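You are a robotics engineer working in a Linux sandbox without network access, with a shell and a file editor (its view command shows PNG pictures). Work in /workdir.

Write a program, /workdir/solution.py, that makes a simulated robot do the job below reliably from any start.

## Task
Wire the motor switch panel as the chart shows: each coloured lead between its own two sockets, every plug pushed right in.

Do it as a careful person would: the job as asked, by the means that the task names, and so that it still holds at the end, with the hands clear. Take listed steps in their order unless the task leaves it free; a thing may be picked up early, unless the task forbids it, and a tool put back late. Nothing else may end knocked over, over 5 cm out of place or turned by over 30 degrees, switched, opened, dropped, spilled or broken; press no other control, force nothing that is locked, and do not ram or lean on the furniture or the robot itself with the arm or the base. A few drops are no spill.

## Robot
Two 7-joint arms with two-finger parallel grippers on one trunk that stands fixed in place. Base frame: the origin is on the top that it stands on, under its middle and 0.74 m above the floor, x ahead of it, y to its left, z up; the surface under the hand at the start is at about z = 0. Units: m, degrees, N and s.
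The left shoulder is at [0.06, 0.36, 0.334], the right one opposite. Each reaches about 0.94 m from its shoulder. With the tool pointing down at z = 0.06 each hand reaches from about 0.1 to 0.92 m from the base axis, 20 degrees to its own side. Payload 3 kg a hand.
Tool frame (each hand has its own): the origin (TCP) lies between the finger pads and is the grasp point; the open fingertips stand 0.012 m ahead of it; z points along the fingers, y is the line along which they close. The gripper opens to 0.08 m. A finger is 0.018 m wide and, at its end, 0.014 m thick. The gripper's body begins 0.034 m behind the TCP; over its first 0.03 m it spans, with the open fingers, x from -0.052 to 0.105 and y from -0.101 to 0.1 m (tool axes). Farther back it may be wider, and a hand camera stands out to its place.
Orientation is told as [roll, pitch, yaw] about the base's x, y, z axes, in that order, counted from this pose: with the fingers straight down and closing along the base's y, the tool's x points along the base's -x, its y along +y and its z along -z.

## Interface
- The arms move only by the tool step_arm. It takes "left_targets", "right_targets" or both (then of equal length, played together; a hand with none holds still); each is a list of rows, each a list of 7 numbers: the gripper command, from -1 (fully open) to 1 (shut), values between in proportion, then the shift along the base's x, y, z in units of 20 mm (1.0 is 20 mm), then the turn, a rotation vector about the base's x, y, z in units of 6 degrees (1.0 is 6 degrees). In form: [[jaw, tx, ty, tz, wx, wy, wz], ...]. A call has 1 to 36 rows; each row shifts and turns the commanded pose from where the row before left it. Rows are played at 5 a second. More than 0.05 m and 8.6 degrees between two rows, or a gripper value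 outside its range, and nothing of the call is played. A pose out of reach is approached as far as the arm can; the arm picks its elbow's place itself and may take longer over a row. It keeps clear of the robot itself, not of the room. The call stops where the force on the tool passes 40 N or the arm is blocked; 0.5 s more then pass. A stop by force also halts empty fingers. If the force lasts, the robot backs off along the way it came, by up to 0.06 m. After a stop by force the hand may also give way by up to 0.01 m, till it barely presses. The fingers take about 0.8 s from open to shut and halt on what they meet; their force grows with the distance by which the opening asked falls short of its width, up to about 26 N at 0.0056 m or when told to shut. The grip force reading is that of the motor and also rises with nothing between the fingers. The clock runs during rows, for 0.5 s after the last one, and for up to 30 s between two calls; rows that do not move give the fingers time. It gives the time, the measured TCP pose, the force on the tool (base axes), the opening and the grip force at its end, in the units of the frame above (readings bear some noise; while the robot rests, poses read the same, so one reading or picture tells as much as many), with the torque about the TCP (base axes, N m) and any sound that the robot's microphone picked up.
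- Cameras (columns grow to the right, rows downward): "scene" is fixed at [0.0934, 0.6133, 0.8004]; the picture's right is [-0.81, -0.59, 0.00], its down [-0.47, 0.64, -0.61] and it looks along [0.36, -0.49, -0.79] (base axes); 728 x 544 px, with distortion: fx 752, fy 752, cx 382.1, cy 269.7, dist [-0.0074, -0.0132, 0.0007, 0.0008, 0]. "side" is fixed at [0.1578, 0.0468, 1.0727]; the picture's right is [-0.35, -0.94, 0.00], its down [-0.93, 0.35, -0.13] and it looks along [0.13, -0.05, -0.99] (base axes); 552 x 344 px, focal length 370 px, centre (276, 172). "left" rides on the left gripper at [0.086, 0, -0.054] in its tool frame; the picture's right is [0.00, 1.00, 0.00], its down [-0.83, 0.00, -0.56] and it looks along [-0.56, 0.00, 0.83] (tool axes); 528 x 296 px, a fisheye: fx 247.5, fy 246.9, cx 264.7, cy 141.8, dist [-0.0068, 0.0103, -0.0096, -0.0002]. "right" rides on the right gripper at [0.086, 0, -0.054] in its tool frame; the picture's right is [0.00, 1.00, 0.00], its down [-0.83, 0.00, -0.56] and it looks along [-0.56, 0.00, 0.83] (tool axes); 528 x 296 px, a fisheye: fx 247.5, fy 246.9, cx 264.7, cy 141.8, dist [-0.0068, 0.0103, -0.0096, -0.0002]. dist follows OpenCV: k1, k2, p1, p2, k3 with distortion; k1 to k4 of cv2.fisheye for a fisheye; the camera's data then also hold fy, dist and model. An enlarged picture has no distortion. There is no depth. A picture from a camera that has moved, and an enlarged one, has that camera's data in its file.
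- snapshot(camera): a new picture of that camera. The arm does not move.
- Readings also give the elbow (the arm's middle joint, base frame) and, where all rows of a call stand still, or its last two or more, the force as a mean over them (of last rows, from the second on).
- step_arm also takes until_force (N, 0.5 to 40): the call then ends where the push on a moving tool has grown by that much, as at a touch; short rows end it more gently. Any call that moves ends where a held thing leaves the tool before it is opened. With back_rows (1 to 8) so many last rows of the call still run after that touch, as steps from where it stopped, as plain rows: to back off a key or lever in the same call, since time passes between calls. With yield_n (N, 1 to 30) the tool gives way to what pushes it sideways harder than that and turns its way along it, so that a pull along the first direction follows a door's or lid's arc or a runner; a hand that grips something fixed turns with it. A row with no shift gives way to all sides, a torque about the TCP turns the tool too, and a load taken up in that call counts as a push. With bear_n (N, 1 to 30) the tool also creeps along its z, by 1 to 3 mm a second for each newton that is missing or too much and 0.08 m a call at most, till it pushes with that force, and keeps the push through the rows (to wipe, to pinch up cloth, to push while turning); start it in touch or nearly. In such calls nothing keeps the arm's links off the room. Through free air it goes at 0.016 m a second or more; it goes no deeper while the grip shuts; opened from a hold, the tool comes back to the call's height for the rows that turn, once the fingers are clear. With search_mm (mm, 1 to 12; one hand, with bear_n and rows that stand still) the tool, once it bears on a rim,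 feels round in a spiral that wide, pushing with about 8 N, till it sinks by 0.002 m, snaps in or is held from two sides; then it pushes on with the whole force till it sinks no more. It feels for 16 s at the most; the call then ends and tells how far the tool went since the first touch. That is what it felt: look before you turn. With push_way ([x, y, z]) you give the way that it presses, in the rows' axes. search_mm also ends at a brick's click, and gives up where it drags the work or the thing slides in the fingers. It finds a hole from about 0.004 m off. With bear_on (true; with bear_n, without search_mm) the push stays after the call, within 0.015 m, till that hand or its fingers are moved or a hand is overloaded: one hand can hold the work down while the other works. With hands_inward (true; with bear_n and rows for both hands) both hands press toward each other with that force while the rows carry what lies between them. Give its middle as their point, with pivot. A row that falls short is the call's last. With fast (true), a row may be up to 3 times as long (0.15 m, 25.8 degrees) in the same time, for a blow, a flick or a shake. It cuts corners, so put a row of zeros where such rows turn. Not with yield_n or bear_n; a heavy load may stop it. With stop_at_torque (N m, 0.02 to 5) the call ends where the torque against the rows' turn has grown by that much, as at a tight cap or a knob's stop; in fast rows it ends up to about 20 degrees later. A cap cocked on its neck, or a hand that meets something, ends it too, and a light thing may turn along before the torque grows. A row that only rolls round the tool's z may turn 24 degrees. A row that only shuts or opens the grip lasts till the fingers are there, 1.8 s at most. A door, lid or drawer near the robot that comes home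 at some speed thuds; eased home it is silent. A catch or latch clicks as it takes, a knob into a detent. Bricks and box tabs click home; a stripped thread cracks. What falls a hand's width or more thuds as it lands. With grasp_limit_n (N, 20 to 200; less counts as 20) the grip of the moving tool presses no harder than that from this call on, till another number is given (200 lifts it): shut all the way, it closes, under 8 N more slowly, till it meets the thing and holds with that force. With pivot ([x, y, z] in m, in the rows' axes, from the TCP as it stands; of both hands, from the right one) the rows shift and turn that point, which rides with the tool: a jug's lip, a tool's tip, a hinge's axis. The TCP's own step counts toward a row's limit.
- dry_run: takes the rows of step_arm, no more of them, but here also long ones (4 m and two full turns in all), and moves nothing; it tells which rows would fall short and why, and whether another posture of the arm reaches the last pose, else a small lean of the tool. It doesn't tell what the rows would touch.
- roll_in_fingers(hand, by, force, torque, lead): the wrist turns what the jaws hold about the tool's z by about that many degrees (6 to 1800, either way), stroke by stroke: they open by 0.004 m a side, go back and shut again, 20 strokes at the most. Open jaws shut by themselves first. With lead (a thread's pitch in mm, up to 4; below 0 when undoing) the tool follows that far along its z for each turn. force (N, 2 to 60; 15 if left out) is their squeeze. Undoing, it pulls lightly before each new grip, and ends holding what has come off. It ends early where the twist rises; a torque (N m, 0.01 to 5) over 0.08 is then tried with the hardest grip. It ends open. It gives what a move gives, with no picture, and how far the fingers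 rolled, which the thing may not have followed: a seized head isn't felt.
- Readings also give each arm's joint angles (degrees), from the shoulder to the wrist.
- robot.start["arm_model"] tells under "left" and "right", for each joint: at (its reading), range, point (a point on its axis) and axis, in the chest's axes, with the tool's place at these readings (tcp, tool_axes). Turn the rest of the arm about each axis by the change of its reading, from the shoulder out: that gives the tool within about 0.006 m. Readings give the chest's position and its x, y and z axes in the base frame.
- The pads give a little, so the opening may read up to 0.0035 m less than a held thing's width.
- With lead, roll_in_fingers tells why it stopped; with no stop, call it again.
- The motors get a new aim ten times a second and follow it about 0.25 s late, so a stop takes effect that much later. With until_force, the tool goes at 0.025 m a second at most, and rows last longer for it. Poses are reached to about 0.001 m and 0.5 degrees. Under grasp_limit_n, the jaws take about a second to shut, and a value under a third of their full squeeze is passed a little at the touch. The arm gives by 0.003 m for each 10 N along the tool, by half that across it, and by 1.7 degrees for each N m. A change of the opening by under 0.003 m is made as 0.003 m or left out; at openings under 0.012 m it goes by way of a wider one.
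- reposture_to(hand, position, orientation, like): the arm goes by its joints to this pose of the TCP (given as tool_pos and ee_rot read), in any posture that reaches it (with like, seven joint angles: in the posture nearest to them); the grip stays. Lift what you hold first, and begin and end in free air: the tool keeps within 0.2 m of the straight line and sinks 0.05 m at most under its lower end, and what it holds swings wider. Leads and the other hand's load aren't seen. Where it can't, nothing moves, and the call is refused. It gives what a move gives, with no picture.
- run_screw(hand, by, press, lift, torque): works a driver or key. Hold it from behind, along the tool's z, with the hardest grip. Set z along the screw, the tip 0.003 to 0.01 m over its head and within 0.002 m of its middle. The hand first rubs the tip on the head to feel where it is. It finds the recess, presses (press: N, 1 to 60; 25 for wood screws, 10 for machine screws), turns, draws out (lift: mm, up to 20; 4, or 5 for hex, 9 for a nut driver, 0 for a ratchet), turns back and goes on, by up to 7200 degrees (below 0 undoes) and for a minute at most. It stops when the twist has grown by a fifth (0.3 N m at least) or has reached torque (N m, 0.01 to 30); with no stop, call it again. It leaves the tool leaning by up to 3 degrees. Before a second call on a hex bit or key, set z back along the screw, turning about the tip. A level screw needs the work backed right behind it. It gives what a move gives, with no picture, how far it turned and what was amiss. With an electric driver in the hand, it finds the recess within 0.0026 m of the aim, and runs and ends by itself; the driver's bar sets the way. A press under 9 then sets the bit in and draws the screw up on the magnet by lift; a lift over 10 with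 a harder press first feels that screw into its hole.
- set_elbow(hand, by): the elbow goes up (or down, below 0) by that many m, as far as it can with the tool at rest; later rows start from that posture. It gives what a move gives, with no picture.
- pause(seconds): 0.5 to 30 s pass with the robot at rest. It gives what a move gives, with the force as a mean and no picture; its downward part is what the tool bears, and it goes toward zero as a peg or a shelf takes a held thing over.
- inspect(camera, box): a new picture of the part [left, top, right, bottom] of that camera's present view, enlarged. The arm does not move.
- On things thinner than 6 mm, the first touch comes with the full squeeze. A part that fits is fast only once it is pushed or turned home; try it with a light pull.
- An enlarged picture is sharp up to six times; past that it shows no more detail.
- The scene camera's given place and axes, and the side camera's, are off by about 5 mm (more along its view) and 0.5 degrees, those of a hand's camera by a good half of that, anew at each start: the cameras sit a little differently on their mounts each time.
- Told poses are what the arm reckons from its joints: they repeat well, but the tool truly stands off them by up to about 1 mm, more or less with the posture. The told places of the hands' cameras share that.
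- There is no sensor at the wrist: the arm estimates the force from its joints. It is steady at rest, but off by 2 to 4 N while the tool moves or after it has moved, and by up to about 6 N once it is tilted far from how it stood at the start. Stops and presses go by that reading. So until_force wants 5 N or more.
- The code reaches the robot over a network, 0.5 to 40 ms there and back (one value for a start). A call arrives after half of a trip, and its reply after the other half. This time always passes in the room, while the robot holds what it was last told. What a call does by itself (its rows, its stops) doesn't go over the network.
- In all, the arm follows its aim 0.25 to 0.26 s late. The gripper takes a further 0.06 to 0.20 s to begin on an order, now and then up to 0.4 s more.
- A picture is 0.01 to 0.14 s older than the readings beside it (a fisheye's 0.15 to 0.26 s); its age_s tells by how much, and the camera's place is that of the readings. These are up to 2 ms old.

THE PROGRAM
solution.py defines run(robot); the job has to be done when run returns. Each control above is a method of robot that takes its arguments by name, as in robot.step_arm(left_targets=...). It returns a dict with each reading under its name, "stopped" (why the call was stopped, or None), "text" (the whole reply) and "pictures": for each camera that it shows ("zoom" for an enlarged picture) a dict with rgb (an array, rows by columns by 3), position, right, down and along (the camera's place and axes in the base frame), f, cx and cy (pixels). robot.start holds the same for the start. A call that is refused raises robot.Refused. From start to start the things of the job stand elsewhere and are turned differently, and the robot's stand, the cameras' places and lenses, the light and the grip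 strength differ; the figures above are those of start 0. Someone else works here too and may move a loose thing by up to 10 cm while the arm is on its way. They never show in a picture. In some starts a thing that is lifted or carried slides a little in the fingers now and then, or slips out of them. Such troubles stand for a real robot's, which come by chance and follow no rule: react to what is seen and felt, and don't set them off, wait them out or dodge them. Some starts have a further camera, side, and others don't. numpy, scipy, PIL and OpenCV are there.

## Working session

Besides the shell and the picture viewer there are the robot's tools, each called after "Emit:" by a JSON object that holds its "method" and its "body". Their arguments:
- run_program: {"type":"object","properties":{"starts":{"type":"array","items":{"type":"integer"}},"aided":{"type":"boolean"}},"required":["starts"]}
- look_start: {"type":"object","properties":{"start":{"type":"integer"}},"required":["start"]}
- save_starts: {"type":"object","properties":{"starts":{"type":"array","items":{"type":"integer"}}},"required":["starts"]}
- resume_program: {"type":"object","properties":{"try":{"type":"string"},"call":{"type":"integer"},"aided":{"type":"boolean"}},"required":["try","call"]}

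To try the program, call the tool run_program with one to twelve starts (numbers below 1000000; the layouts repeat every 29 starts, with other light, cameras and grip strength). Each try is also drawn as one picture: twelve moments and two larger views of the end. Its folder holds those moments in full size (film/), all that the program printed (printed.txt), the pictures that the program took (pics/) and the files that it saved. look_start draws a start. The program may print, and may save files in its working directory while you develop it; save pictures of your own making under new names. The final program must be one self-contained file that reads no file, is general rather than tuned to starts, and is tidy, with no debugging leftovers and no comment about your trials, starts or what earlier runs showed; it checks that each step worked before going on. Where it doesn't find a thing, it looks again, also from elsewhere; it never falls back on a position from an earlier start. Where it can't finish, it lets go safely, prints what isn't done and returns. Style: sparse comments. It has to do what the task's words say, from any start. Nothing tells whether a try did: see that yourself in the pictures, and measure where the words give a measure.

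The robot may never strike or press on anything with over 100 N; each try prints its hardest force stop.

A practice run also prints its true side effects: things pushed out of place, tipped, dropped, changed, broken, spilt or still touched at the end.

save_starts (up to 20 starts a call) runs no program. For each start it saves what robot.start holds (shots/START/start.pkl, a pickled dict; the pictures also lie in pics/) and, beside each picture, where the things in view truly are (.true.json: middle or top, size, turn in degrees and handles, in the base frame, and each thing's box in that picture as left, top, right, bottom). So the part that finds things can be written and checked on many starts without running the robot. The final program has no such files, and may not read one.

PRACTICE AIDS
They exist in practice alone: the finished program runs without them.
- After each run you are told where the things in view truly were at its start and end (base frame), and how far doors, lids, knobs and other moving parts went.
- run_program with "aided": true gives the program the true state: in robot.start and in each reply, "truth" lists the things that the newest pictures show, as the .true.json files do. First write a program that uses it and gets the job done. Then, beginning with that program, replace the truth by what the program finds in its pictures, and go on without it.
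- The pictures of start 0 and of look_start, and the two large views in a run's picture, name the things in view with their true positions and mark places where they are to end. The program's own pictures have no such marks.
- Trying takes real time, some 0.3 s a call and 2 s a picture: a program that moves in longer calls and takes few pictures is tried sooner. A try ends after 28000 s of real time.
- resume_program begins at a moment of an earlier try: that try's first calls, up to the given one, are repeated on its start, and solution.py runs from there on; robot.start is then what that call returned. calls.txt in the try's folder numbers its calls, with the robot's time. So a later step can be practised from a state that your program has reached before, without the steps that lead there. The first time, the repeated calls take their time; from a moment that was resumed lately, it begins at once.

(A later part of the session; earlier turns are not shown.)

View /workdir/runs/063_start687026/film.png

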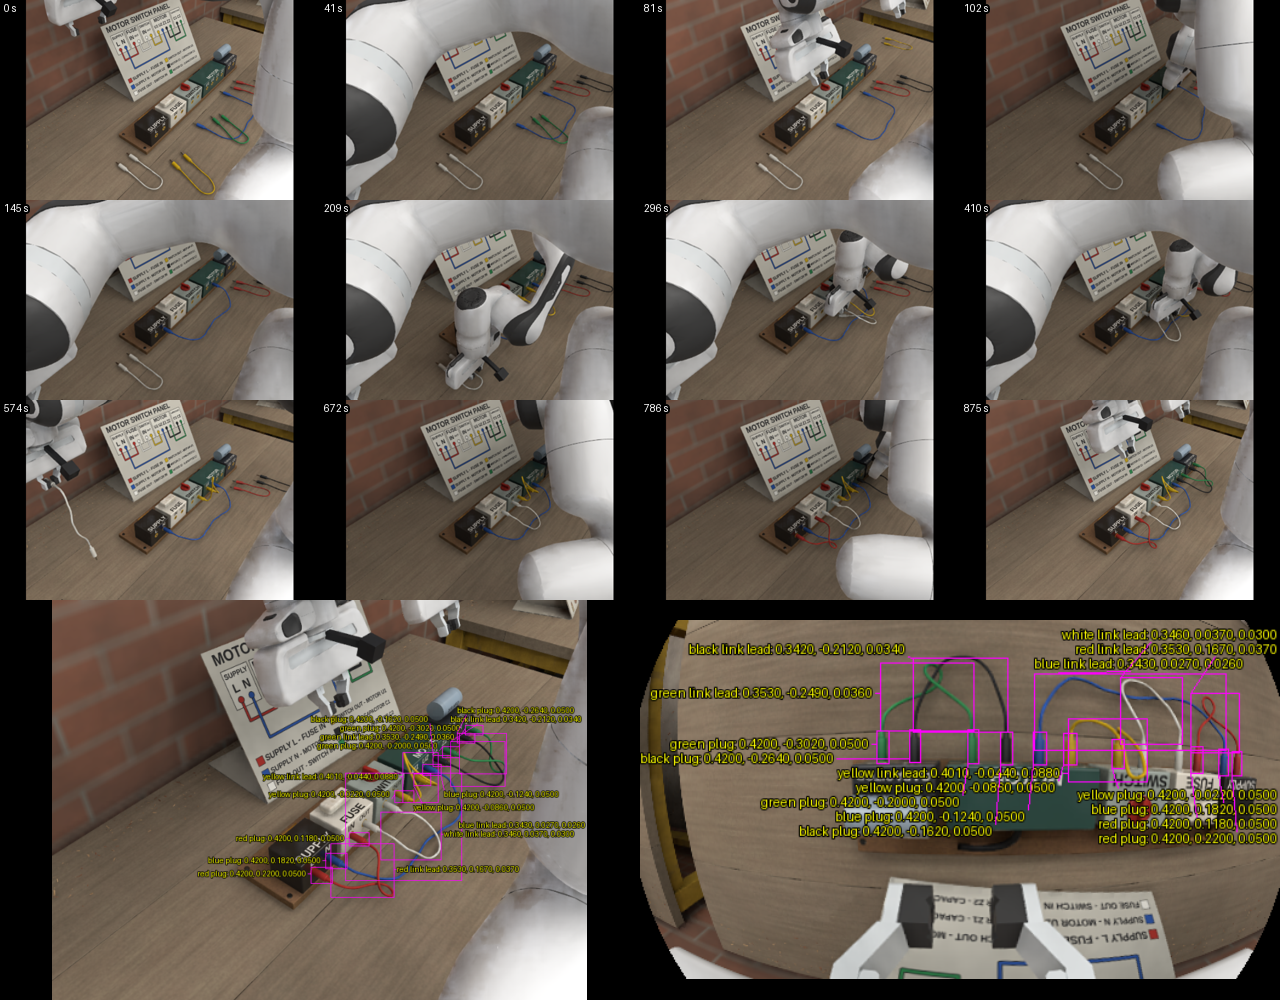

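View /workdir/tmp/ends_062.png

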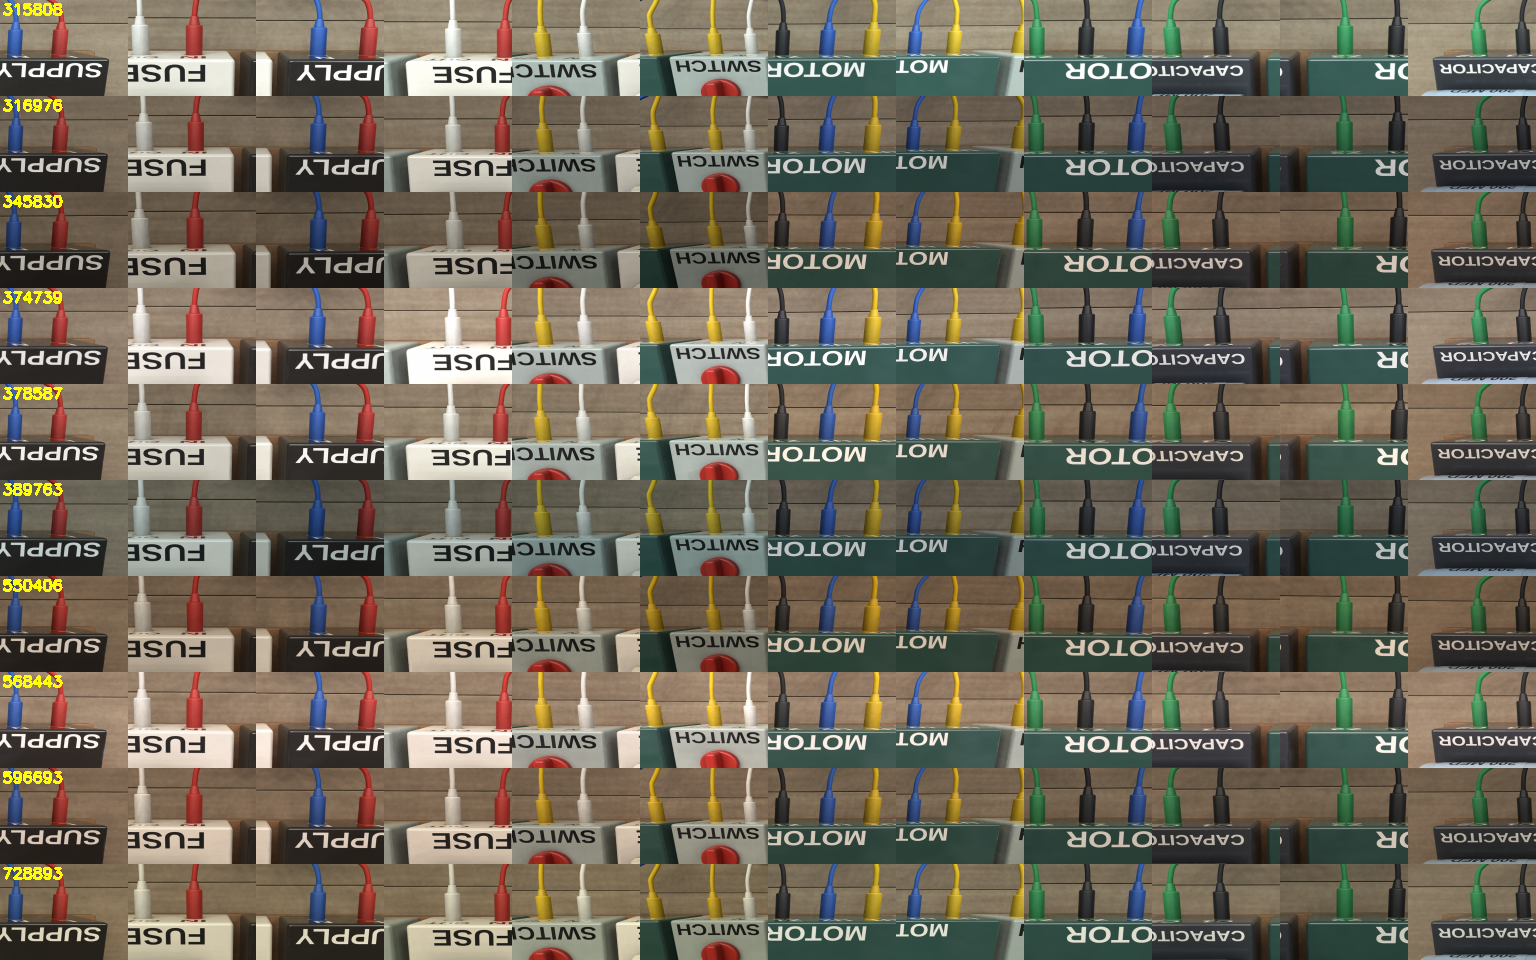

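```bash
cd /workdir && awk '$2>195 && $2<600' runs/063_start687026/calls.txt | cut -c1-160 | awk '{printf "%s|", $0} NR%6==0 {print ""}'; echo; ls runs/063_start687026/pics | grep png | tr '\n' ' ' | cut -c1-6000
```

```text
130 195.3 s step_arm|131 196.2 s step_arm|132 199.0 s step_arm|133 199.0 s snapshot|134 199.0 s snapshot|135 201.2 s dry_run|
136 205.4 s step_arm|137 205.4 s snapshot|138 205.6 s dry_run|139 206.7 s step_arm|140 209.5 s step_arm|141 210.6 s step_arm|
142 213.9 s step_arm|143 221.7 s step_arm|144 223.0 s step_arm|145 227.1 s step_arm|146 228.6 s step_arm|147 229.6 s step_arm|
148 230.5 s step_arm|149 233.8 s step_arm|150 233.8 s snapshot|151 233.9 s snapshot|152 237.0 s dry_run|153 240.3 s step_arm|
154 240.3 s snapshot|155 241.1 s dry_run|156 242.0 s step_arm|157 244.7 s step_arm|158 245.8 s step_arm|159 249.2 s step_arm|
160 256.9 s step_arm|161 257.6 s step_arm|162 262.1 s step_arm|163 262.2 s inspect|164 263.3 s step_arm|165 263.3 s inspect|
166 264.7 s step_arm|167 266.2 s step_arm|168 267.8 s step_arm|169 268.9 s step_arm|170 269.8 s step_arm|171 270.8 s step_arm|
172 273.7 s step_arm|173 273.7 s snapshot|174 273.7 s snapshot|175 274.9 s dry_run|176 277.9 s step_arm|177 278.8 s step_arm|
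178 281.5 s step_arm|179 282.6 s step_arm|180 285.0 s step_arm|181 288.1 s step_arm|182 291.8 s step_arm|183 296.4 s step_arm|
184 296.4 s inspect|185 297.5 s step_arm|186 297.5 s inspect|187 298.9 s step_arm|188 299.7 s step_arm|189 301.2 s step_arm|
190 302.7 s step_arm|191 303.6 s step_arm|192 305.0 s step_arm|193 305.9 s step_arm|194 308.9 s step_arm|195 308.9 s snapshot|
196 308.9 s snapshot|197 310.0 s dry_run|198 313.0 s step_arm|199 313.9 s step_arm|200 316.6 s step_arm|201 317.7 s step_arm|
202 320.3 s step_arm|203 323.4 s step_arm|204 330.9 s step_arm|205 335.1 s step_arm|206 336.6 s step_arm|207 337.5 s step_arm|
208 338.4 s step_arm|209 341.8 s step_arm|210 341.8 s snapshot|211 341.8 s snapshot|212 344.3 s dry_run|213 347.2 s step_arm|
214 347.2 s snapshot|215 347.8 s dry_run|216 348.7 s step_arm|217 351.4 s step_arm|218 352.4 s step_arm|219 355.7 s step_arm|
220 363.2 s step_arm|221 367.7 s step_arm|222 367.8 s inspect|223 368.9 s step_arm|224 368.9 s inspect|225 370.4 s step_arm|
226 371.1 s step_arm|227 372.6 s step_arm|228 374.1 s step_arm|229 375.3 s step_arm|230 376.6 s step_arm|231 377.5 s step_arm|
232 380.7 s step_arm|233 380.7 s snapshot|234 380.7 s snapshot|235 382.5 s dry_run|236 385.4 s step_arm|237 385.4 s snapshot|
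238 385.9 s dry_run|239 387.2 s step_arm|240 389.9 s step_arm|241 391.3 s step_arm|242 393.6 s step_arm|243 395.4 s step_arm|
244 396.1 s step_arm|245 397.0 s step_arm|246 397.9 s step_arm|247 401.1 s step_arm|248 401.1 s snapshot|249 401.1 s snapshot|
250 402.9 s dry_run|251 405.8 s step_arm|252 405.8 s snapshot|253 406.3 s dry_run|254 407.5 s step_arm|255 410.5 s step_arm|
256 414.2 s step_arm|257 415.1 s step_arm|258 416.1 s step_arm|259 417.2 s step_arm|260 418.1 s step_arm|261 418.1 s snapshot|
262 418.1 s snapshot|263 419.9 s dry_run|264 422.8 s step_arm|265 422.9 s snapshot|266 423.5 s dry_run|267 424.6 s step_arm|
268 427.6 s step_arm|269 430.9 s step_arm|270 430.9 s snapshot|271 430.9 s snapshot|272 431.1 s inspect|273 431.1 s inspect|
274 431.2 s inspect|275 431.2 s inspect|276 431.3 s inspect|277 433.2 s step_arm|278 434.3 s step_arm|279 435.5 s step_arm|
280 436.4 s step_arm|281 437.5 s step_arm|282 437.6 s snapshot|283 437.6 s snapshot|284 439.4 s dry_run|285 442.7 s step_arm|
286 442.7 s snapshot|287 443.3 s dry_run|288 444.6 s step_arm|289 447.4 s step_arm|290 450.3 s step_arm|291 451.6 s step_arm|
292 452.7 s step_arm|293 453.7 s step_arm|294 456.8 s step_arm|295 457.9 s step_arm|296 458.8 s step_arm|297 459.8 s step_arm|
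298 460.7 s step_arm|299 460.7 s snapshot|300 460.7 s snapshot|301 462.4 s dry_run|302 464.9 s step_arm|303 464.9 s snapshot|
304 468.5 s step_arm|305 469.6 s step_arm|306 470.7 s step_arm|307 471.7 s step_arm|308 472.6 s step_arm|309 472.6 s snapshot|
310 472.6 s snapshot|311 476.1 s reposture_to|312 477.1 s dry_run|313 480.4 s step_arm|314 480.4 s snapshot|315 484.4 s step_arm|
316 484.4 s snapshot|317 484.4 s snapshot|318 484.7 s inspect|319 484.7 s inspect|320 484.7 s inspect|321 484.8 s inspect|
322 484.8 s inspect|323 486.8 s step_arm|324 487.7 s step_arm|325 488.8 s step_arm|326 489.9 s step_arm|327 491.1 s step_arm|
328 491.1 s snapshot|329 491.1 s snapshot|330 492.8 s dry_run|331 495.7 s step_arm|332 495.7 s snapshot|333 498.7 s step_arm|
334 499.8 s step_arm|335 500.9 s step_arm|336 502.1 s step_arm|337 503.2 s step_arm|338 503.2 s snapshot|339 503.2 s snapshot|
340 505.0 s dry_run|341 507.9 s step_arm|342 507.9 s snapshot|343 508.4 s dry_run|344 509.8 s step_arm|345 512.3 s step_arm|
346 515.2 s step_arm|347 520.8 s step_arm|348 521.7 s step_arm|349 522.6 s step_arm|350 524.2 s step_arm|351 524.2 s dry_run|
352 526.5 s step_arm|353 526.5 s dry_run|354 528.3 s step_arm|355 528.3 s dry_run|356 530.1 s step_arm|357 531.8 s step_arm|
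358 532.8 s step_arm|359 532.8 s dry_run|360 534.0 s step_arm|361 537.3 s step_arm|362 538.4 s step_arm|363 538.4 s snapshot|
364 538.5 s snapshot|365 538.7 s inspect|366 538.7 s inspect|367 538.7 s inspect|368 538.8 s inspect|369 538.8 s inspect|
370 538.9 s dry_run|371 542.0 s step_arm|372 542.9 s step_arm|373 545.7 s step_arm|374 546.6 s step_arm|375 548.1 s step_arm|
376 549.2 s step_arm|377 550.2 s step_arm|378 551.1 s step_arm|379 553.8 s step_arm|380 553.9 s snapshot|381 553.9 s snapshot|
382 555.1 s dry_run|383 557.7 s step_arm|384 558.6 s step_arm|385 561.3 s step_arm|386 562.4 s step_arm|387 564.8 s step_arm|
388 567.9 s step_arm|389 573.8 s step_arm|390 578.0 s step_arm|391 579.5 s step_arm|392 580.4 s step_arm|393 581.3 s step_arm|
394 584.5 s step_arm|395 584.5 s snapshot|396 584.5 s snapshot|397 587.5 s dry_run|398 590.2 s step_arm|399 590.3 s snapshot|
400 590.9 s dry_run|401 592.0 s step_arm|402 594.8 s step_arm|403 595.7 s step_arm|404 599.4 s step_arm|
000_left.png 000_right.png 000_scene.png 000_side.png 002_left.png 003_right.png 005_left.png 006_right.png 009_right.png 012_left.png 013_right.png 014_zoom.png 015_zoom.png 019_right.png 036_left.png 037_right.png 038_zoom.png 039_zoom.png 043_left.png 059_left.png 060_right.png 064_left.png 071_zoom.png 073_zoom.png 084_left.png 085_right.png 089_right.png 096_zoom.png 098_zoom.png 109_left.png 110_right.png 114_right.png 124_zoom.png 126_zoom.png 136_left.png 137_right.png 141_left.png 148_zoom.png 150_zoom.png 160_left.png 161_right.png 164_right.png 180_left.png 181_right.png 184_right.png 194_zoom.png 197_zoom.png 205_left.png 206_right.png 218_zoom.png 220_zoom.png 229_left.png 230_right.png 246_left.png 247_right.png 250_right.png 260_zoom.png 262_zoom.png 271_left.png 272_right.png 275_right.png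 287_left.png 288_right.png 291_right.png 301_left.png 302_right.png 305_left.png 310_left.png 311_right.png 312_zoom.png 313_zoom.png 314_zoom.png 315_zoom.png 316_zoom.png 323_left.png 324_right.png 327_right.png 341_left.png 342_right.png 345_left.png 351_left.png 352_right.png 356_right.png 359_left.png 360_right.png 361_zoom.png 362_zoom.png 363_zoom.png 364_zoom.png 365_zoom.png 371_left.png 372_right.png 375_left.png 381_left.png 382_right.png 385_right.png 407_left.png 408_right.png 409_zoom.png 410_zoom.png 411_zoom.png 412_zoom.png 413_zoom.png 425_left.png 426_right.png 441_left.png 442_right.png 445_left.png 454_zoom.png 456_zoom.png 471_left.png 472_right.png 475_right.png 481_zoom.png 483_zoom.png 491_left.png 492_right.png 496_left.png 504_zoom.png 506_zoom.png 515_left.png 516_right.png 520_right.png 526_zoom.png 528_zoom.png 537_left.png 538_right.png 541_left.png 550_zoom.png 552_zoom.png 565_left.png 566_right.png 569_left.png 576_zoom.png 578_zoom.png 587_left.png 588_right.png 591_left.png 600_zoom.png 603_zoom.png 612_left.png 613_right.png 617_left.png 623_zoom.png 625_zoom.png 634_left.png 635_right.png 636_zoom.png 637_zoom.png 638_zoom.png 639_zoom.png 640_zoom.png 642_zoom.png 643_zoom.png 644_zoom.png 645_zoom.png 646_zoom.png 647_zoom.png 648_zoom.png 
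```

View /workdir/tmp/ends_063.png

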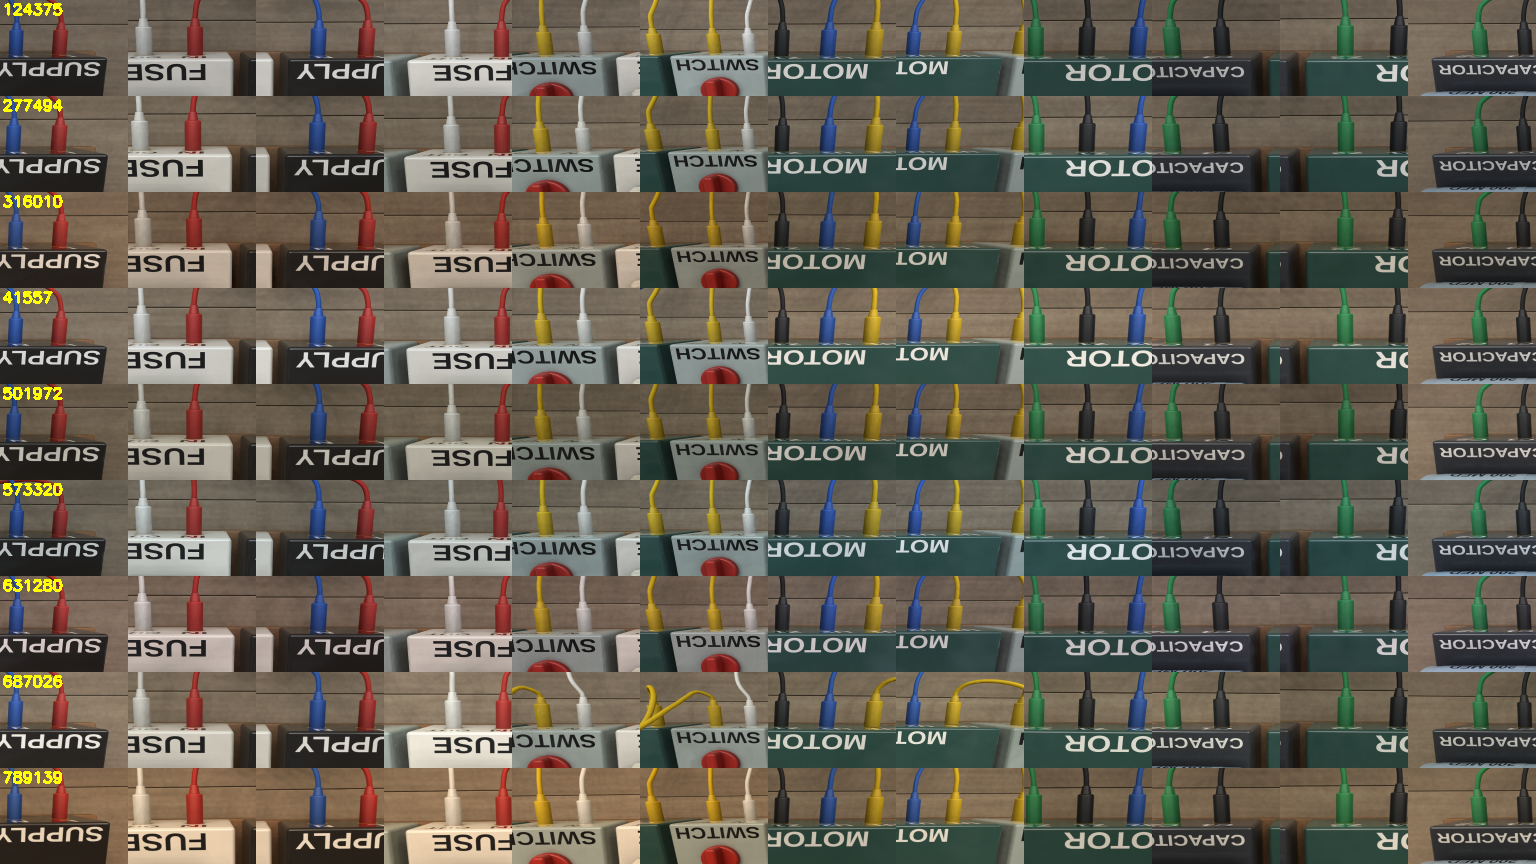

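```bash
cd /workdir && ls src dev && wc -l src/*.py
```

```text
dev:
after.py
base.py
base2.py
build.sh
calls.py
dry.py
e1.py
e2.py
e3.py
e4.py
e5.py
e6.py
e7.py
ends.py
enter.py
final.sh
fitset.py
geo.py
h_cal.py
h_cross.py
h_droop.py
h_drop.py
h_pull.py
h_refuse.py
h_refuse1.py
h_resume.py
h_shake.py
h_stuck.py
h_stuck2.py
lay.py
ld.py
maps.py
masks.py
mkcal.py
mkfitset.py
mkresume.py
mont.py
opt.py
pairs.py
probe.py
pv.py
q.sh
q6.py
raw.py
shim.py
stops.py
story.py
sv.py
t_240.py
t_audit.py
t_cost.py
t_cover.py
t_cover2.py
t_crowd.py
t_dbg.py
t_depth.py
t_endfit.py
t_endforce.py
t_enter.py
t_fit.py
t_fit2.py
t_fiterr.py
t_lineup.py
t_lineup2.py
t_margin.py
t_moved.py
t_near.py
t_pairfit.py
t_pick.py
t_plan.py
t_reach.py
t_regrip.py
t_s.py
t_scores.py
t_skew.py
t_span.py
t_survey.py
t_wide.py
tr.py
x1.py
x2.py
x3.py
x4.py
x5.py
x6.py
x7.py
xs.py
zooms.py

src:
a_head.py
b_calib.py
c_panel.py
d_chart.py
e_leads.py
f_survey.py
g_arms.py
h_plan.py
i_job.py
  115 src/a_head.py
   30 src/b_calib.py
   87 src/c_panel.py
   45 src/d_chart.py
  162 src/e_leads.py
  172 src/f_survey.py
  157 src/g_arms.py
  295 src/h_plan.py
  419 src/i_job.py
 1482 total
```

```bash
cd /workdir && cat src/i_job.py
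```

```text
class Job:
    def __init__(self, robot):
        self.arms = Arms(robot)
        self.panel, self.planner = None, None
        self.table, self.proud = {}, {}
        self.move, self.carrying = None, None

    def calibrate(self):
        arms, unsure = self.arms, list(HANDS)
        for x, pitch in ((0.37, 0.25), (0.40, 0.55), (0.34, 0.0)):
            arms.play({hand: [np.array([x, side * 0.24, 0.27, 0, pitch])] for hand, side in SIDES.items()}, settle=2)
            for hand in list(unsure):
                view = arms.view(hand)
                self.table[hand] = table_colour(view)
                *error, quality = mount_error(view, *arms.frame(hand))
                if quality > 0.5:
                    arms.mount[hand] = np.array(error)
                    unsure.remove(hand)
            if not unsure:
                return
        print("Going on without calibration of these hand cameras:", ", ".join(unsure))

    def locate_panel(self):
        views = []
        for x, y in ((0.35, 0.0), (0.35, 0.14), (0.35, -0.14), (0.42, 0.0)):
            self.arms.play({hand: [eased(hand, np.array([x, y + side * 0.19, 0.17, 0, -0.14]))]
                            for hand, side in SIDES.items()}, settle=2)
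            views += [self.arms.view(hand) for hand in HANDS]
            self.panel = find_panel(views)
            if self.panel:
                return
        raise Trouble("the panel's sockets were not found")

    def locate_chart(self):
        self.arms.opening = dict.fromkeys(HANDS, OPENING)
        for hand, u, v, z in (("right", -0.02, -0.06, 0.27), ("left", -0.02, 0.08, 0.27), ("right", 0.0, -0.2, 0.3),
                              ("left", 0.0, 0.2, 0.3), ("right", -0.08, 0.0, 0.32)):
            self.arms.play({hand: [self.panel.pose(u, v, z, -0.55)], other(hand): [aside(other(hand))]}, settle=2)
            wiring = read_chart(self.arms.view(hand), self.panel)
            if wiring:
                self.planner = Planner(self.panel, wiring)
                return
        raise Trouble("the chart could not be read")

    def look(self, hands, solids):
        hidden = solids + [solid for hand in hands for solid in self.arms.fingers(hand)]
        return Survey(self.panel, [self.arms.view(hand) for hand in hands], hidden)

    def unwind(self, hand):
        """Gets an arm that is stuck at the end of its joints up into free air and into an easy posture."""
        arms = self.arms
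        for pitch in (0.3, 0.0, -0.3):
            u, v, z = self.panel.local(arms.aim[hand][:3])
            rises = (arms.aim[hand] + [0, 0, 0.1, *turn] for turn in product((0, 0.4, -0.4), (0, -0.3, 0.3)))
            retreat = np.r_[self.panel.place([min(u, -0.07), v, 0.3]), arms.aim[hand][3], pitch]
            if z < 0.26:
                arms.play({hand: [next((pose for pose in rises if arms.can_reach({hand: [pose]})), retreat)]})
        if arms.aim[hand][2] > 0.17 and arms.is_twisted(hand):
            arms.reposture(hand, np.array([0.36, SIDES[hand] * 0.3, 0.35, 0.0, 0.0]))

    def rise_to(self, poses):
        """Takes both hands straight up out of the leads, then to these poses."""
        arms, paths = self.arms, {}
        for hand, pose in poses.items():
            heights = [z for z in (0.09, 0.15) if z > arms.aim[hand][2] + 0.01]
            paths[hand] = [eased(hand, arms.shifted(hand, (z - arms.aim[hand][2]) * UP)) for z in heights] + [pose]
        try:
            arms.move(paths, settle=2)
        except Trouble:
            for hand in HANDS:
                self.unwind(hand)
            arms.move({hand: [pose] for hand, pose in poses.items()}, settle=2)

    def survey(self, attempt):
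        """Looks down on the whole table with both hands; later attempts stand elsewhere."""
        du, spread, z = ((0, 0.25, 0.30), (0.07, 0.36, 0.30), (-0.02, 0.17, 0.34))[attempt % 3]
        u = max(-0.07, 0.35 - self.panel.origin[0]) + du
        self.rise_to({hand: self.panel.pose(u, side * spread, z, 0.42) for hand, side in SIDES.items()})
        if attempt:
            for hand in HANDS:
                self.check_empty(hand)
        survey = self.look(HANDS, board_solids(self.panel) + housing_solids(self.panel, self.planner.filled))
        for pair, cell in survey.contacts(self.planner.loose_leads()):
            view, spot = survey.views[survey.source[cell]], self.panel.place(survey.grid[cell])
            survey.judge_contact(pair, cell, self.arms.view(HANDS[survey.source[cell]], box_round(view, spot)))
        for hand in filter(self.arms.is_twisted, HANDS):
            self.arms.reposture(hand, self.arms.aim[hand])
        return survey

    def audit(self):
        """Sees from close above which plugs are in their sockets, and which of them stand proud."""
        arms, panel, planner = self.arms, self.panel, self.planner
        self.rise_to({hand: panel.pose(0.03, side * 0.17, 0.2, 0.42) for hand, side in SIDES.items()})
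        survey, self.proud = self.look(HANDS, []), {}
        for hand, view, maps in zip(HANDS, survey.views, survey.maps):
            depths = {}
            for colour, socket in ((c, s) for c in COLOURS for s in planner.wiring[c] if SIDES[hand] * SOCKETS[s] > 0):
                plug, score = find_seated_plug(view, maps[colour], panel, SOCKETS[socket])
                planner.filled.pop(socket, None)
                if score > 0.4:
                    planner.filled[socket] = colour
                    zoom = arms.view(hand, box_round(view, plug[:3]))
                    depths[socket] = panel.local(fit_seated_plug(zoom, plug)[:3])[0] + TIP
                NOTE('seat', socket=socket, score=score, rough=plug, depth=depths.get(socket))
            self.proud.update(shortfalls(depths))
        arms.sounds.clear()

    def first_in_reach(self, options):
        """The cheapest of these moves that the arms can do, or None."""
        graspable, refusals = {}, 0
        for cost, move in sorted((option for option in options if option[0] < np.inf), key=first):
            to_grasp, to_goal = self.planner.route(move)
            idle, key = {other(move.hand): [aside(other(move.hand))]}, (move.hand, *to_grasp[-2])
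            if graspable.get(key) is False:
                continue
            if self.arms.can_reach({move.hand: to_grasp + to_goal, **idle}):
                NOTE('plan', colour=move.colour, park=move.socket is None, hand=move.hand, plug=move.hold.pose, grasp=move.grasp, goal=move.goal, socket=move.socket, kind=move.hold.kind, side=move.hold.side, cost=cost, run_in=move.hold.run_in)
                return move
            if key not in graspable:
                graspable[key] = self.arms.can_reach({move.hand: to_grasp + to_goal[:4], **idle})
            refusals += 1
            if refusals > 100:
                break
        return None

    def choose(self, survey, attempt):
        """The next move. Other leads get their turn once attempts keep failing."""
        for colour, park in self.planner.agenda(survey)[:1 + attempt // 2]:
            move = self.first_in_reach(self.planner.moves(survey, colour, park))
            if move:
                return move
        raise Trouble("no lead is in sight and in reach")

    def approach(self, move):
        self.move = move
        self.arms.move({move.hand: approach_path(move), other(move.hand): [aside(other(move.hand))]}, settle=2)

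    def look_closer(self, move):
        """The move again, planned from right above what is to be gripped."""
        near, known = self.look([move.hand], housing_solids(self.panel, self.planner.filled)), move.hold.pose
        poses = near.plugs(move.colour) if move.hold.kind == "plug" else near.cable_spots(move.colour)
        poses = [p for p in poses if np.linalg.norm(p[:2] - known[:2]) < 0.02 and abs(wrap(p[3] - known[3])) < 0.6]
        if not poses:
            raise Trouble(f"the {move.colour} lead is no longer where it was")
        pose, planner = min(poses, key=lambda p: np.linalg.norm(p[:2] - known[:2])), self.planner
        holds = planner.plug_holds(near, move.colour, pose) if move.hold.kind == "plug" else [(0, Hold("cable", pose))]
        ways = [(base + cost, way) for base, hold in holds
                for cost, way in planner.ways(move.colour, hold._replace(side=move.hold.side), move.goals, [move.hand])]
        better = self.first_in_reach(way for way in ways if abs(way[1].grasp[3] - move.grasp[3]) < 2)
        if not better:
            raise Trouble(f"there is no room for the hand at the {move.colour} lead")
        return better

    def pick(self, move):
        """Takes hold of the lead; returns the plug's middle and direction in tool axes."""
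        arms, hand, grasp = self.arms, move.hand, move.grasp
        arms.opening[hand] = opening_for(wrap(grasp[3] - move.hold.pose[3]))
        down = landing(move.hold, grasp)
        arms.move({hand: [eased(hand, down + [0, 0, z, 0, 0]) for z in (0.07, 0.048)]}, step=0.025)
        down += np.r_[arms.lag(hand), 0, 0]
        arms.play({hand: [down + [0, 0, 0.015, 0, 0], down]}, step=0.005, until_force=10)
        if move.hold.run_in and arms.frame(hand)[0][2] < grasp[2] + 0.0012:
            slide = move.hold.run_in * unit(move.hold.pose[3]) + 0.001 * UP
            arms.play({hand: [arms.shifted(hand, 0.001 * UP), arms.shifted(hand, slide)]}, step=0.005, until_force=10)
        miss = arms.frame(hand)[0] - grasp[:3]
        if miss[2] > 0.0012 + 0.001 * bool(move.hold.run_in) or np.linalg.norm(miss[:2]) > 0.005:
            raise Trouble(f"the fingers met something beside the {move.colour} lead")
        arms.grip(hand, 0.0)
        self.check_grip(move)
        position, axes = arms.frame(hand)
        return [1, 0, 1] * (np.array([move.hold.pose[:3] - position, unit(grasp[3])]) @ axes)

    def check_grip(self, move):
        low, high = (0.0015, 0.008) if move.hold.kind == "cable" else (0.009, 0.013)
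        if not low < self.arms.width(move.hand) < high:
            raise Trouble(f"the {move.colour} lead is not between the pads")

    def push(self, hand, distance, **options):
        """Aims the hand that far toward the panel from where it is; the arm's give turns the excess into force."""
        shift = (distance - self.arms.lag(hand) @ self.panel.inward) * self.panel.inward
        self.arms.play({hand: [self.arms.shifted(hand, shift)]}, step=0.004, **options)

    def line_up(self, move, held):
        """Measures plug and ring in one picture and brings the pin before the hole; returns its tip in tool axes."""
        arms, panel, hand = self.arms, self.panel, move.hand
        view, (position, axes) = arms.view(hand, HELD_BOX), arms.frame(hand)
        direction = axes @ held[1]
        expected = np.r_[position + axes @ held[0], np.arctan2(direction[1], direction[0]), np.arcsin(direction[2])]
        arms.play({hand: [arms.shifted(hand, 0.014 * UP)]}, step=0.01, settle=1)
        plug, quality = fit_held_plug(view, arms.view(hand, HELD_BOX), expected)
        ring, clarity = fit_ring(view, goldness(view, self.table[hand]), panel, SOCKETS[move.socket])
        NOTE('fit', hand=hand, colour=move.colour, socket=move.socket, plug=plug, quality=quality, ring=ring, clarity=clarity, held=held, frame=(position, axes))
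        tip = (plug[:3] + TIP * plug_axis(plug) - position) @ axes
        if -tip[0] < 0.022:
            raise Trouble(f"the {move.colour} plug is held too near its pin")

        def pose(depth, pitch):
            return np.r_[ring + depth * panel.inward - attitude(panel.yaw, pitch) @ tip, panel.yaw, pitch]

        level = move.goal[4] + plug[4]
        pitches = [p for p in level + np.linspace(-0.06, 0.06, 9) if self.planner.hand_is_clear(pose(TIP - FRONT, p))]
        if quality < 0.2 or clarity < 0.08 or not pitches:
            raise Trouble(f"the {move.colour} plug cannot be lined up with its socket")
        arms.move({hand: [pose(-0.004, min(pitches, key=lambda p: abs(p - level)))]}, step=0.01, settle=1)
        position, axes = arms.frame(hand)
        error = ring - position - axes @ tip
        error -= (error @ panel.inward) * panel.inward
        if np.linalg.norm(error) > 0.0004:
            arms.move({hand: [arms.shifted(hand, error)]})
        return tip

    def push_home(self, move, tip):
        """Pushes the pin in, feeling for the hole if need be; returns whether the plug snapped home."""
        arms, hand = self.arms, move.hand

        def depth():
            position, axes = arms.frame(hand)
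            return self.panel.local(position + axes @ tip)[0]

        arms.sounds.discard("snap")
        self.push(hand, 0.011 - depth(), settle=1, until_force=13)
        NOTE('enter', depth=depth())
        if depth() < 0.005:
            arms.play({hand: []}, settle=5, bear_n=14, search_mm=5, push_way=self.panel.inward.tolist())
            NOTE('search', depth=depth())
        for force in (21, 25, 34):
            if not 0.005 < depth() < 0.024 or "snap" in arms.sounds:
                break
            if force == 25 and depth() > 0.0105:
                # A plug that is askew in the grip jams; let go, it lines up with its socket.
                self.push(hand, -0.0005)
                arms.grip(hand, OPENING)
                arms.grip(hand, 0.0)
                self.check_grip(move)
            self.push(hand, max(TIP - FRONT - depth(), 0) + force / STIFFNESS, settle=1, until_force=33)
            NOTE('push', depth=depth(), snapped="snap" in arms.sounds)
        home = "snap" in arms.sounds
        if home and -arms.force(hand) @ self.panel.inward < 14:
            # The snap comes just short of the bottom.
            self.push(hand, 18 / STIFFNESS, settle=1, until_force=25)
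            NOTE('firm', depth=depth(), force=arms.force(hand))
        self.push(hand, -0.0005 if home else -0.008 - depth())
        return home

    def insert(self, move, held):
        for _ in range(2):
            self.check_grip(move)
            if self.push_home(move, self.line_up(move, held)):
                self.planner.filled[move.socket] = move.colour
                return
            self.arms.move({move.hand: [move.goal]}, step=0.01, settle=2)
        raise Trouble(f"the {move.colour} plug did not go home")

    def let_go(self, hand):
        self.carrying = None
        self.arms.grip(hand, max(OPENING, self.arms.width(hand) + 0.009))
        self.arms.play({hand: [self.arms.shifted(hand, 0.035 * UP)]}, step=0.018)

    def touch_down(self, hand, pose):
        if self.arms.play({hand: [pose]}, step=0.005, until_force=6):
            self.arms.play({hand: [self.arms.shifted(hand, 0.003 * UP)]})

    def hoist(self, move, lift, transfer):
        """Carries a hanging lead, with gentle changes of speed and a rest so that it does not swing."""
        arms, hand = self.arms, move.hand
        if move.hold.kind == "plug":
            self.planner.hung_by[move.colour] = move.hold.side
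        arms.move({hand: lift}, step=0.04, smooth=5)
        self.check_grip(move)
        if arms.is_twisted(hand):
            arms.reposture(hand, lift[-1])
            arms.play({hand: []}, settle=20)
        arms.move({hand: transfer}, step=0.04, settle=10, smooth=5)
        self.check_grip(move)

    def carry_out(self, move):
        arms, planner, hand = self.arms, self.planner, move.hand
        self.approach(move)
        if move.hold.kind != "seated":
            move = self.move = self.look_closer(move)
        planner.fumbles[move.colour, move.hold.kind] += 1
        held = self.pick(move)
        self.carrying = hand
        planner.fumbles.clear()
        planner.tries[move.colour, move.hold.kind] += 1
        planner.tries[move.colour, "park"] += move.socket is None
        if move.hold.kind == "seated":
            planner.tries[move.hold.source, "seated"] += 1
            del planner.filled[move.hold.source]
            self.push(hand, -0.035)
            self.check_grip(move)
            arms.sounds.clear()
        lift, transfer, last = planner.carry_legs(move, arms.aim[hand])
        if lift:
            self.hoist(move, lift, transfer)
        arms.move({hand: last}, step=0.025, settle=0 if move.socket is None else 2)
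        if move.socket is None:
            self.check_grip(move)
            self.touch_down(hand, move.goal)
        else:
            self.insert(move, held)
        self.let_go(hand)

    def press_again(self, socket):
        """Pushes a plug that stands proud the rest of the way. One that is barely in droops, and is taken out."""
        planner, gap = self.planner, self.proud[socket]
        planner.tries[socket, "press"] += 1
        hold, droops = planner.seated_hold(socket, TIP - FRONT - gap), gap > 0.006
        hold.pose[2] -= 0.008 * droops
        move = self.first_in_reach(planner.ways(planner.filled[socket], hold, [Goal(0, -TIP, SOCKETS[socket], socket)]))
        if not move:
            raise Trouble(f"the {planner.filled[socket]} plug that stands proud is out of reach")
        self.approach(move)
        self.pick(move)
        if droops:
            del planner.filled[socket], self.proud[socket]
            self.push(move.hand, -0.02)
            self.set_down(move.hand)
        else:
            self.push(move.hand, gap + 22 / STIFFNESS, settle=2, until_force=28)
            self.push(move.hand, -0.0005)
        self.let_go(move.hand)

    def set_down(self, hand):
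        """Lowers what is carried onto the table in front of the panel; returns whether there was a way."""
        arms = self.arms
        u, v, z = self.panel.local(arms.aim[hand][:3])
        # Farther back, a plug from before a socket would come to lie across the long lead.
        us = (-0.06, -0.11) if z < 0.1 and u > -0.07 else (min(u, -0.11), -0.075)
        for spot in product(us, (v, v - 0.06, v + 0.06, 0.0)):
            path = [eased(hand, self.panel.pose(*at, arms.aim[hand][4]))
                    for at in ((spot[0], v, z), (*spot, max(z, 0.085)), (*spot, 0.05))]
            if arms.can_reach({hand: path}):
                arms.play({hand: path}, step=0.025)
                self.touch_down(hand, arms.shifted(hand, -0.032 * UP))
                return True
        return False

    def check_empty(self, hand):
        """Shuts the hand in free air. A lead that has caught in it is shed just over the table beside the panel."""
        arms = self.arms
        arms.grip(hand, 0.0)
        if arms.width(hand) > 0.0015:
            self.carrying = hand
            self.rise_to({hand: eased(hand, self.panel.pose(-0.06, SIDES[hand] * 0.42, 0.3))})
            if self.set_down(hand):
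                self.carrying = None
                arms.grip(hand, 0.07)
                arms.play({hand: [eased(hand, arms.shifted(hand, 0.12 * UP))]}, step=0.025)
            raise Trouble(f"a lead had caught in the {hand} hand")
        arms.grip(hand, OPENING)

    def recover(self):
        """Sets down whatever is carried and opens the hands."""
        arms, hand = self.arms, self.carrying
        if hand and arms.width(hand) > 0.0015 and not self.set_down(hand) and arms.aim[hand][2] > 0.1:
            self.unwind(hand)
            self.set_down(hand)
        for hand in HANDS:
            if arms.opening[hand] == 0:
                self.let_go(hand)

    def is_wired(self):
        return len(self.planner.filled) == len(SOCKETS)

    def advance(self, failures):
        """Does the next step; returns whether there is nothing left to do."""
        if self.is_wired() or failures % 3 == 2 or "pop" in self.arms.sounds:
            self.audit()
            for socket in self.proud:
                if self.planner.tries[socket, "press"] < 3:
                    self.press_again(socket)
                    return False
            if self.is_wired():
                return True
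        self.carry_out(self.choose(self.survey(failures), failures))
        return False

    def work(self):
        self.calibrate()
        self.locate_panel()
        self.locate_chart()
        failures = 0
        for _ in range(90):
            self.move = None
            try:
                if self.advance(failures):
                    return
                failures = 0
            except (Trouble, self.arms.robot.Refused) as trouble:
                print("Trying again:", trouble)
                NOTE('trouble', text=str(trouble))
                self.planner.misses += [self.move] if self.move else []
                self.recover()
                failures += 1
                if failures > 11:
                    break
        raise Trouble("too many attempts failed")

    def withdraw(self):
        for hand in HANDS:
            self.arms.play({hand: [self.arms.shifted(hand, max(0.3 - self.arms.aim[hand][2], 0) * UP)]})

    def left_undone(self):
        if self.planner is None:
            return ["no lead is wired"]
        return ([f"the {colour} lead is not wired" for colour in COLOURS if self.planner.free_sockets(colour)]
                + [f"a {self.planner.filled.get(socket)} plug may not be right in" for socket in self.proud])


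def run(robot):
    job = Job(robot)
    try:
        job.work()
    except (Trouble, robot.Refused) as trouble:
        print("Giving up:", trouble)
    job.withdraw()
    undone = job.left_undone()
    print("Not done: " + "; ".join(undone) if undone else "All six leads are wired and every plug is right in.")
```

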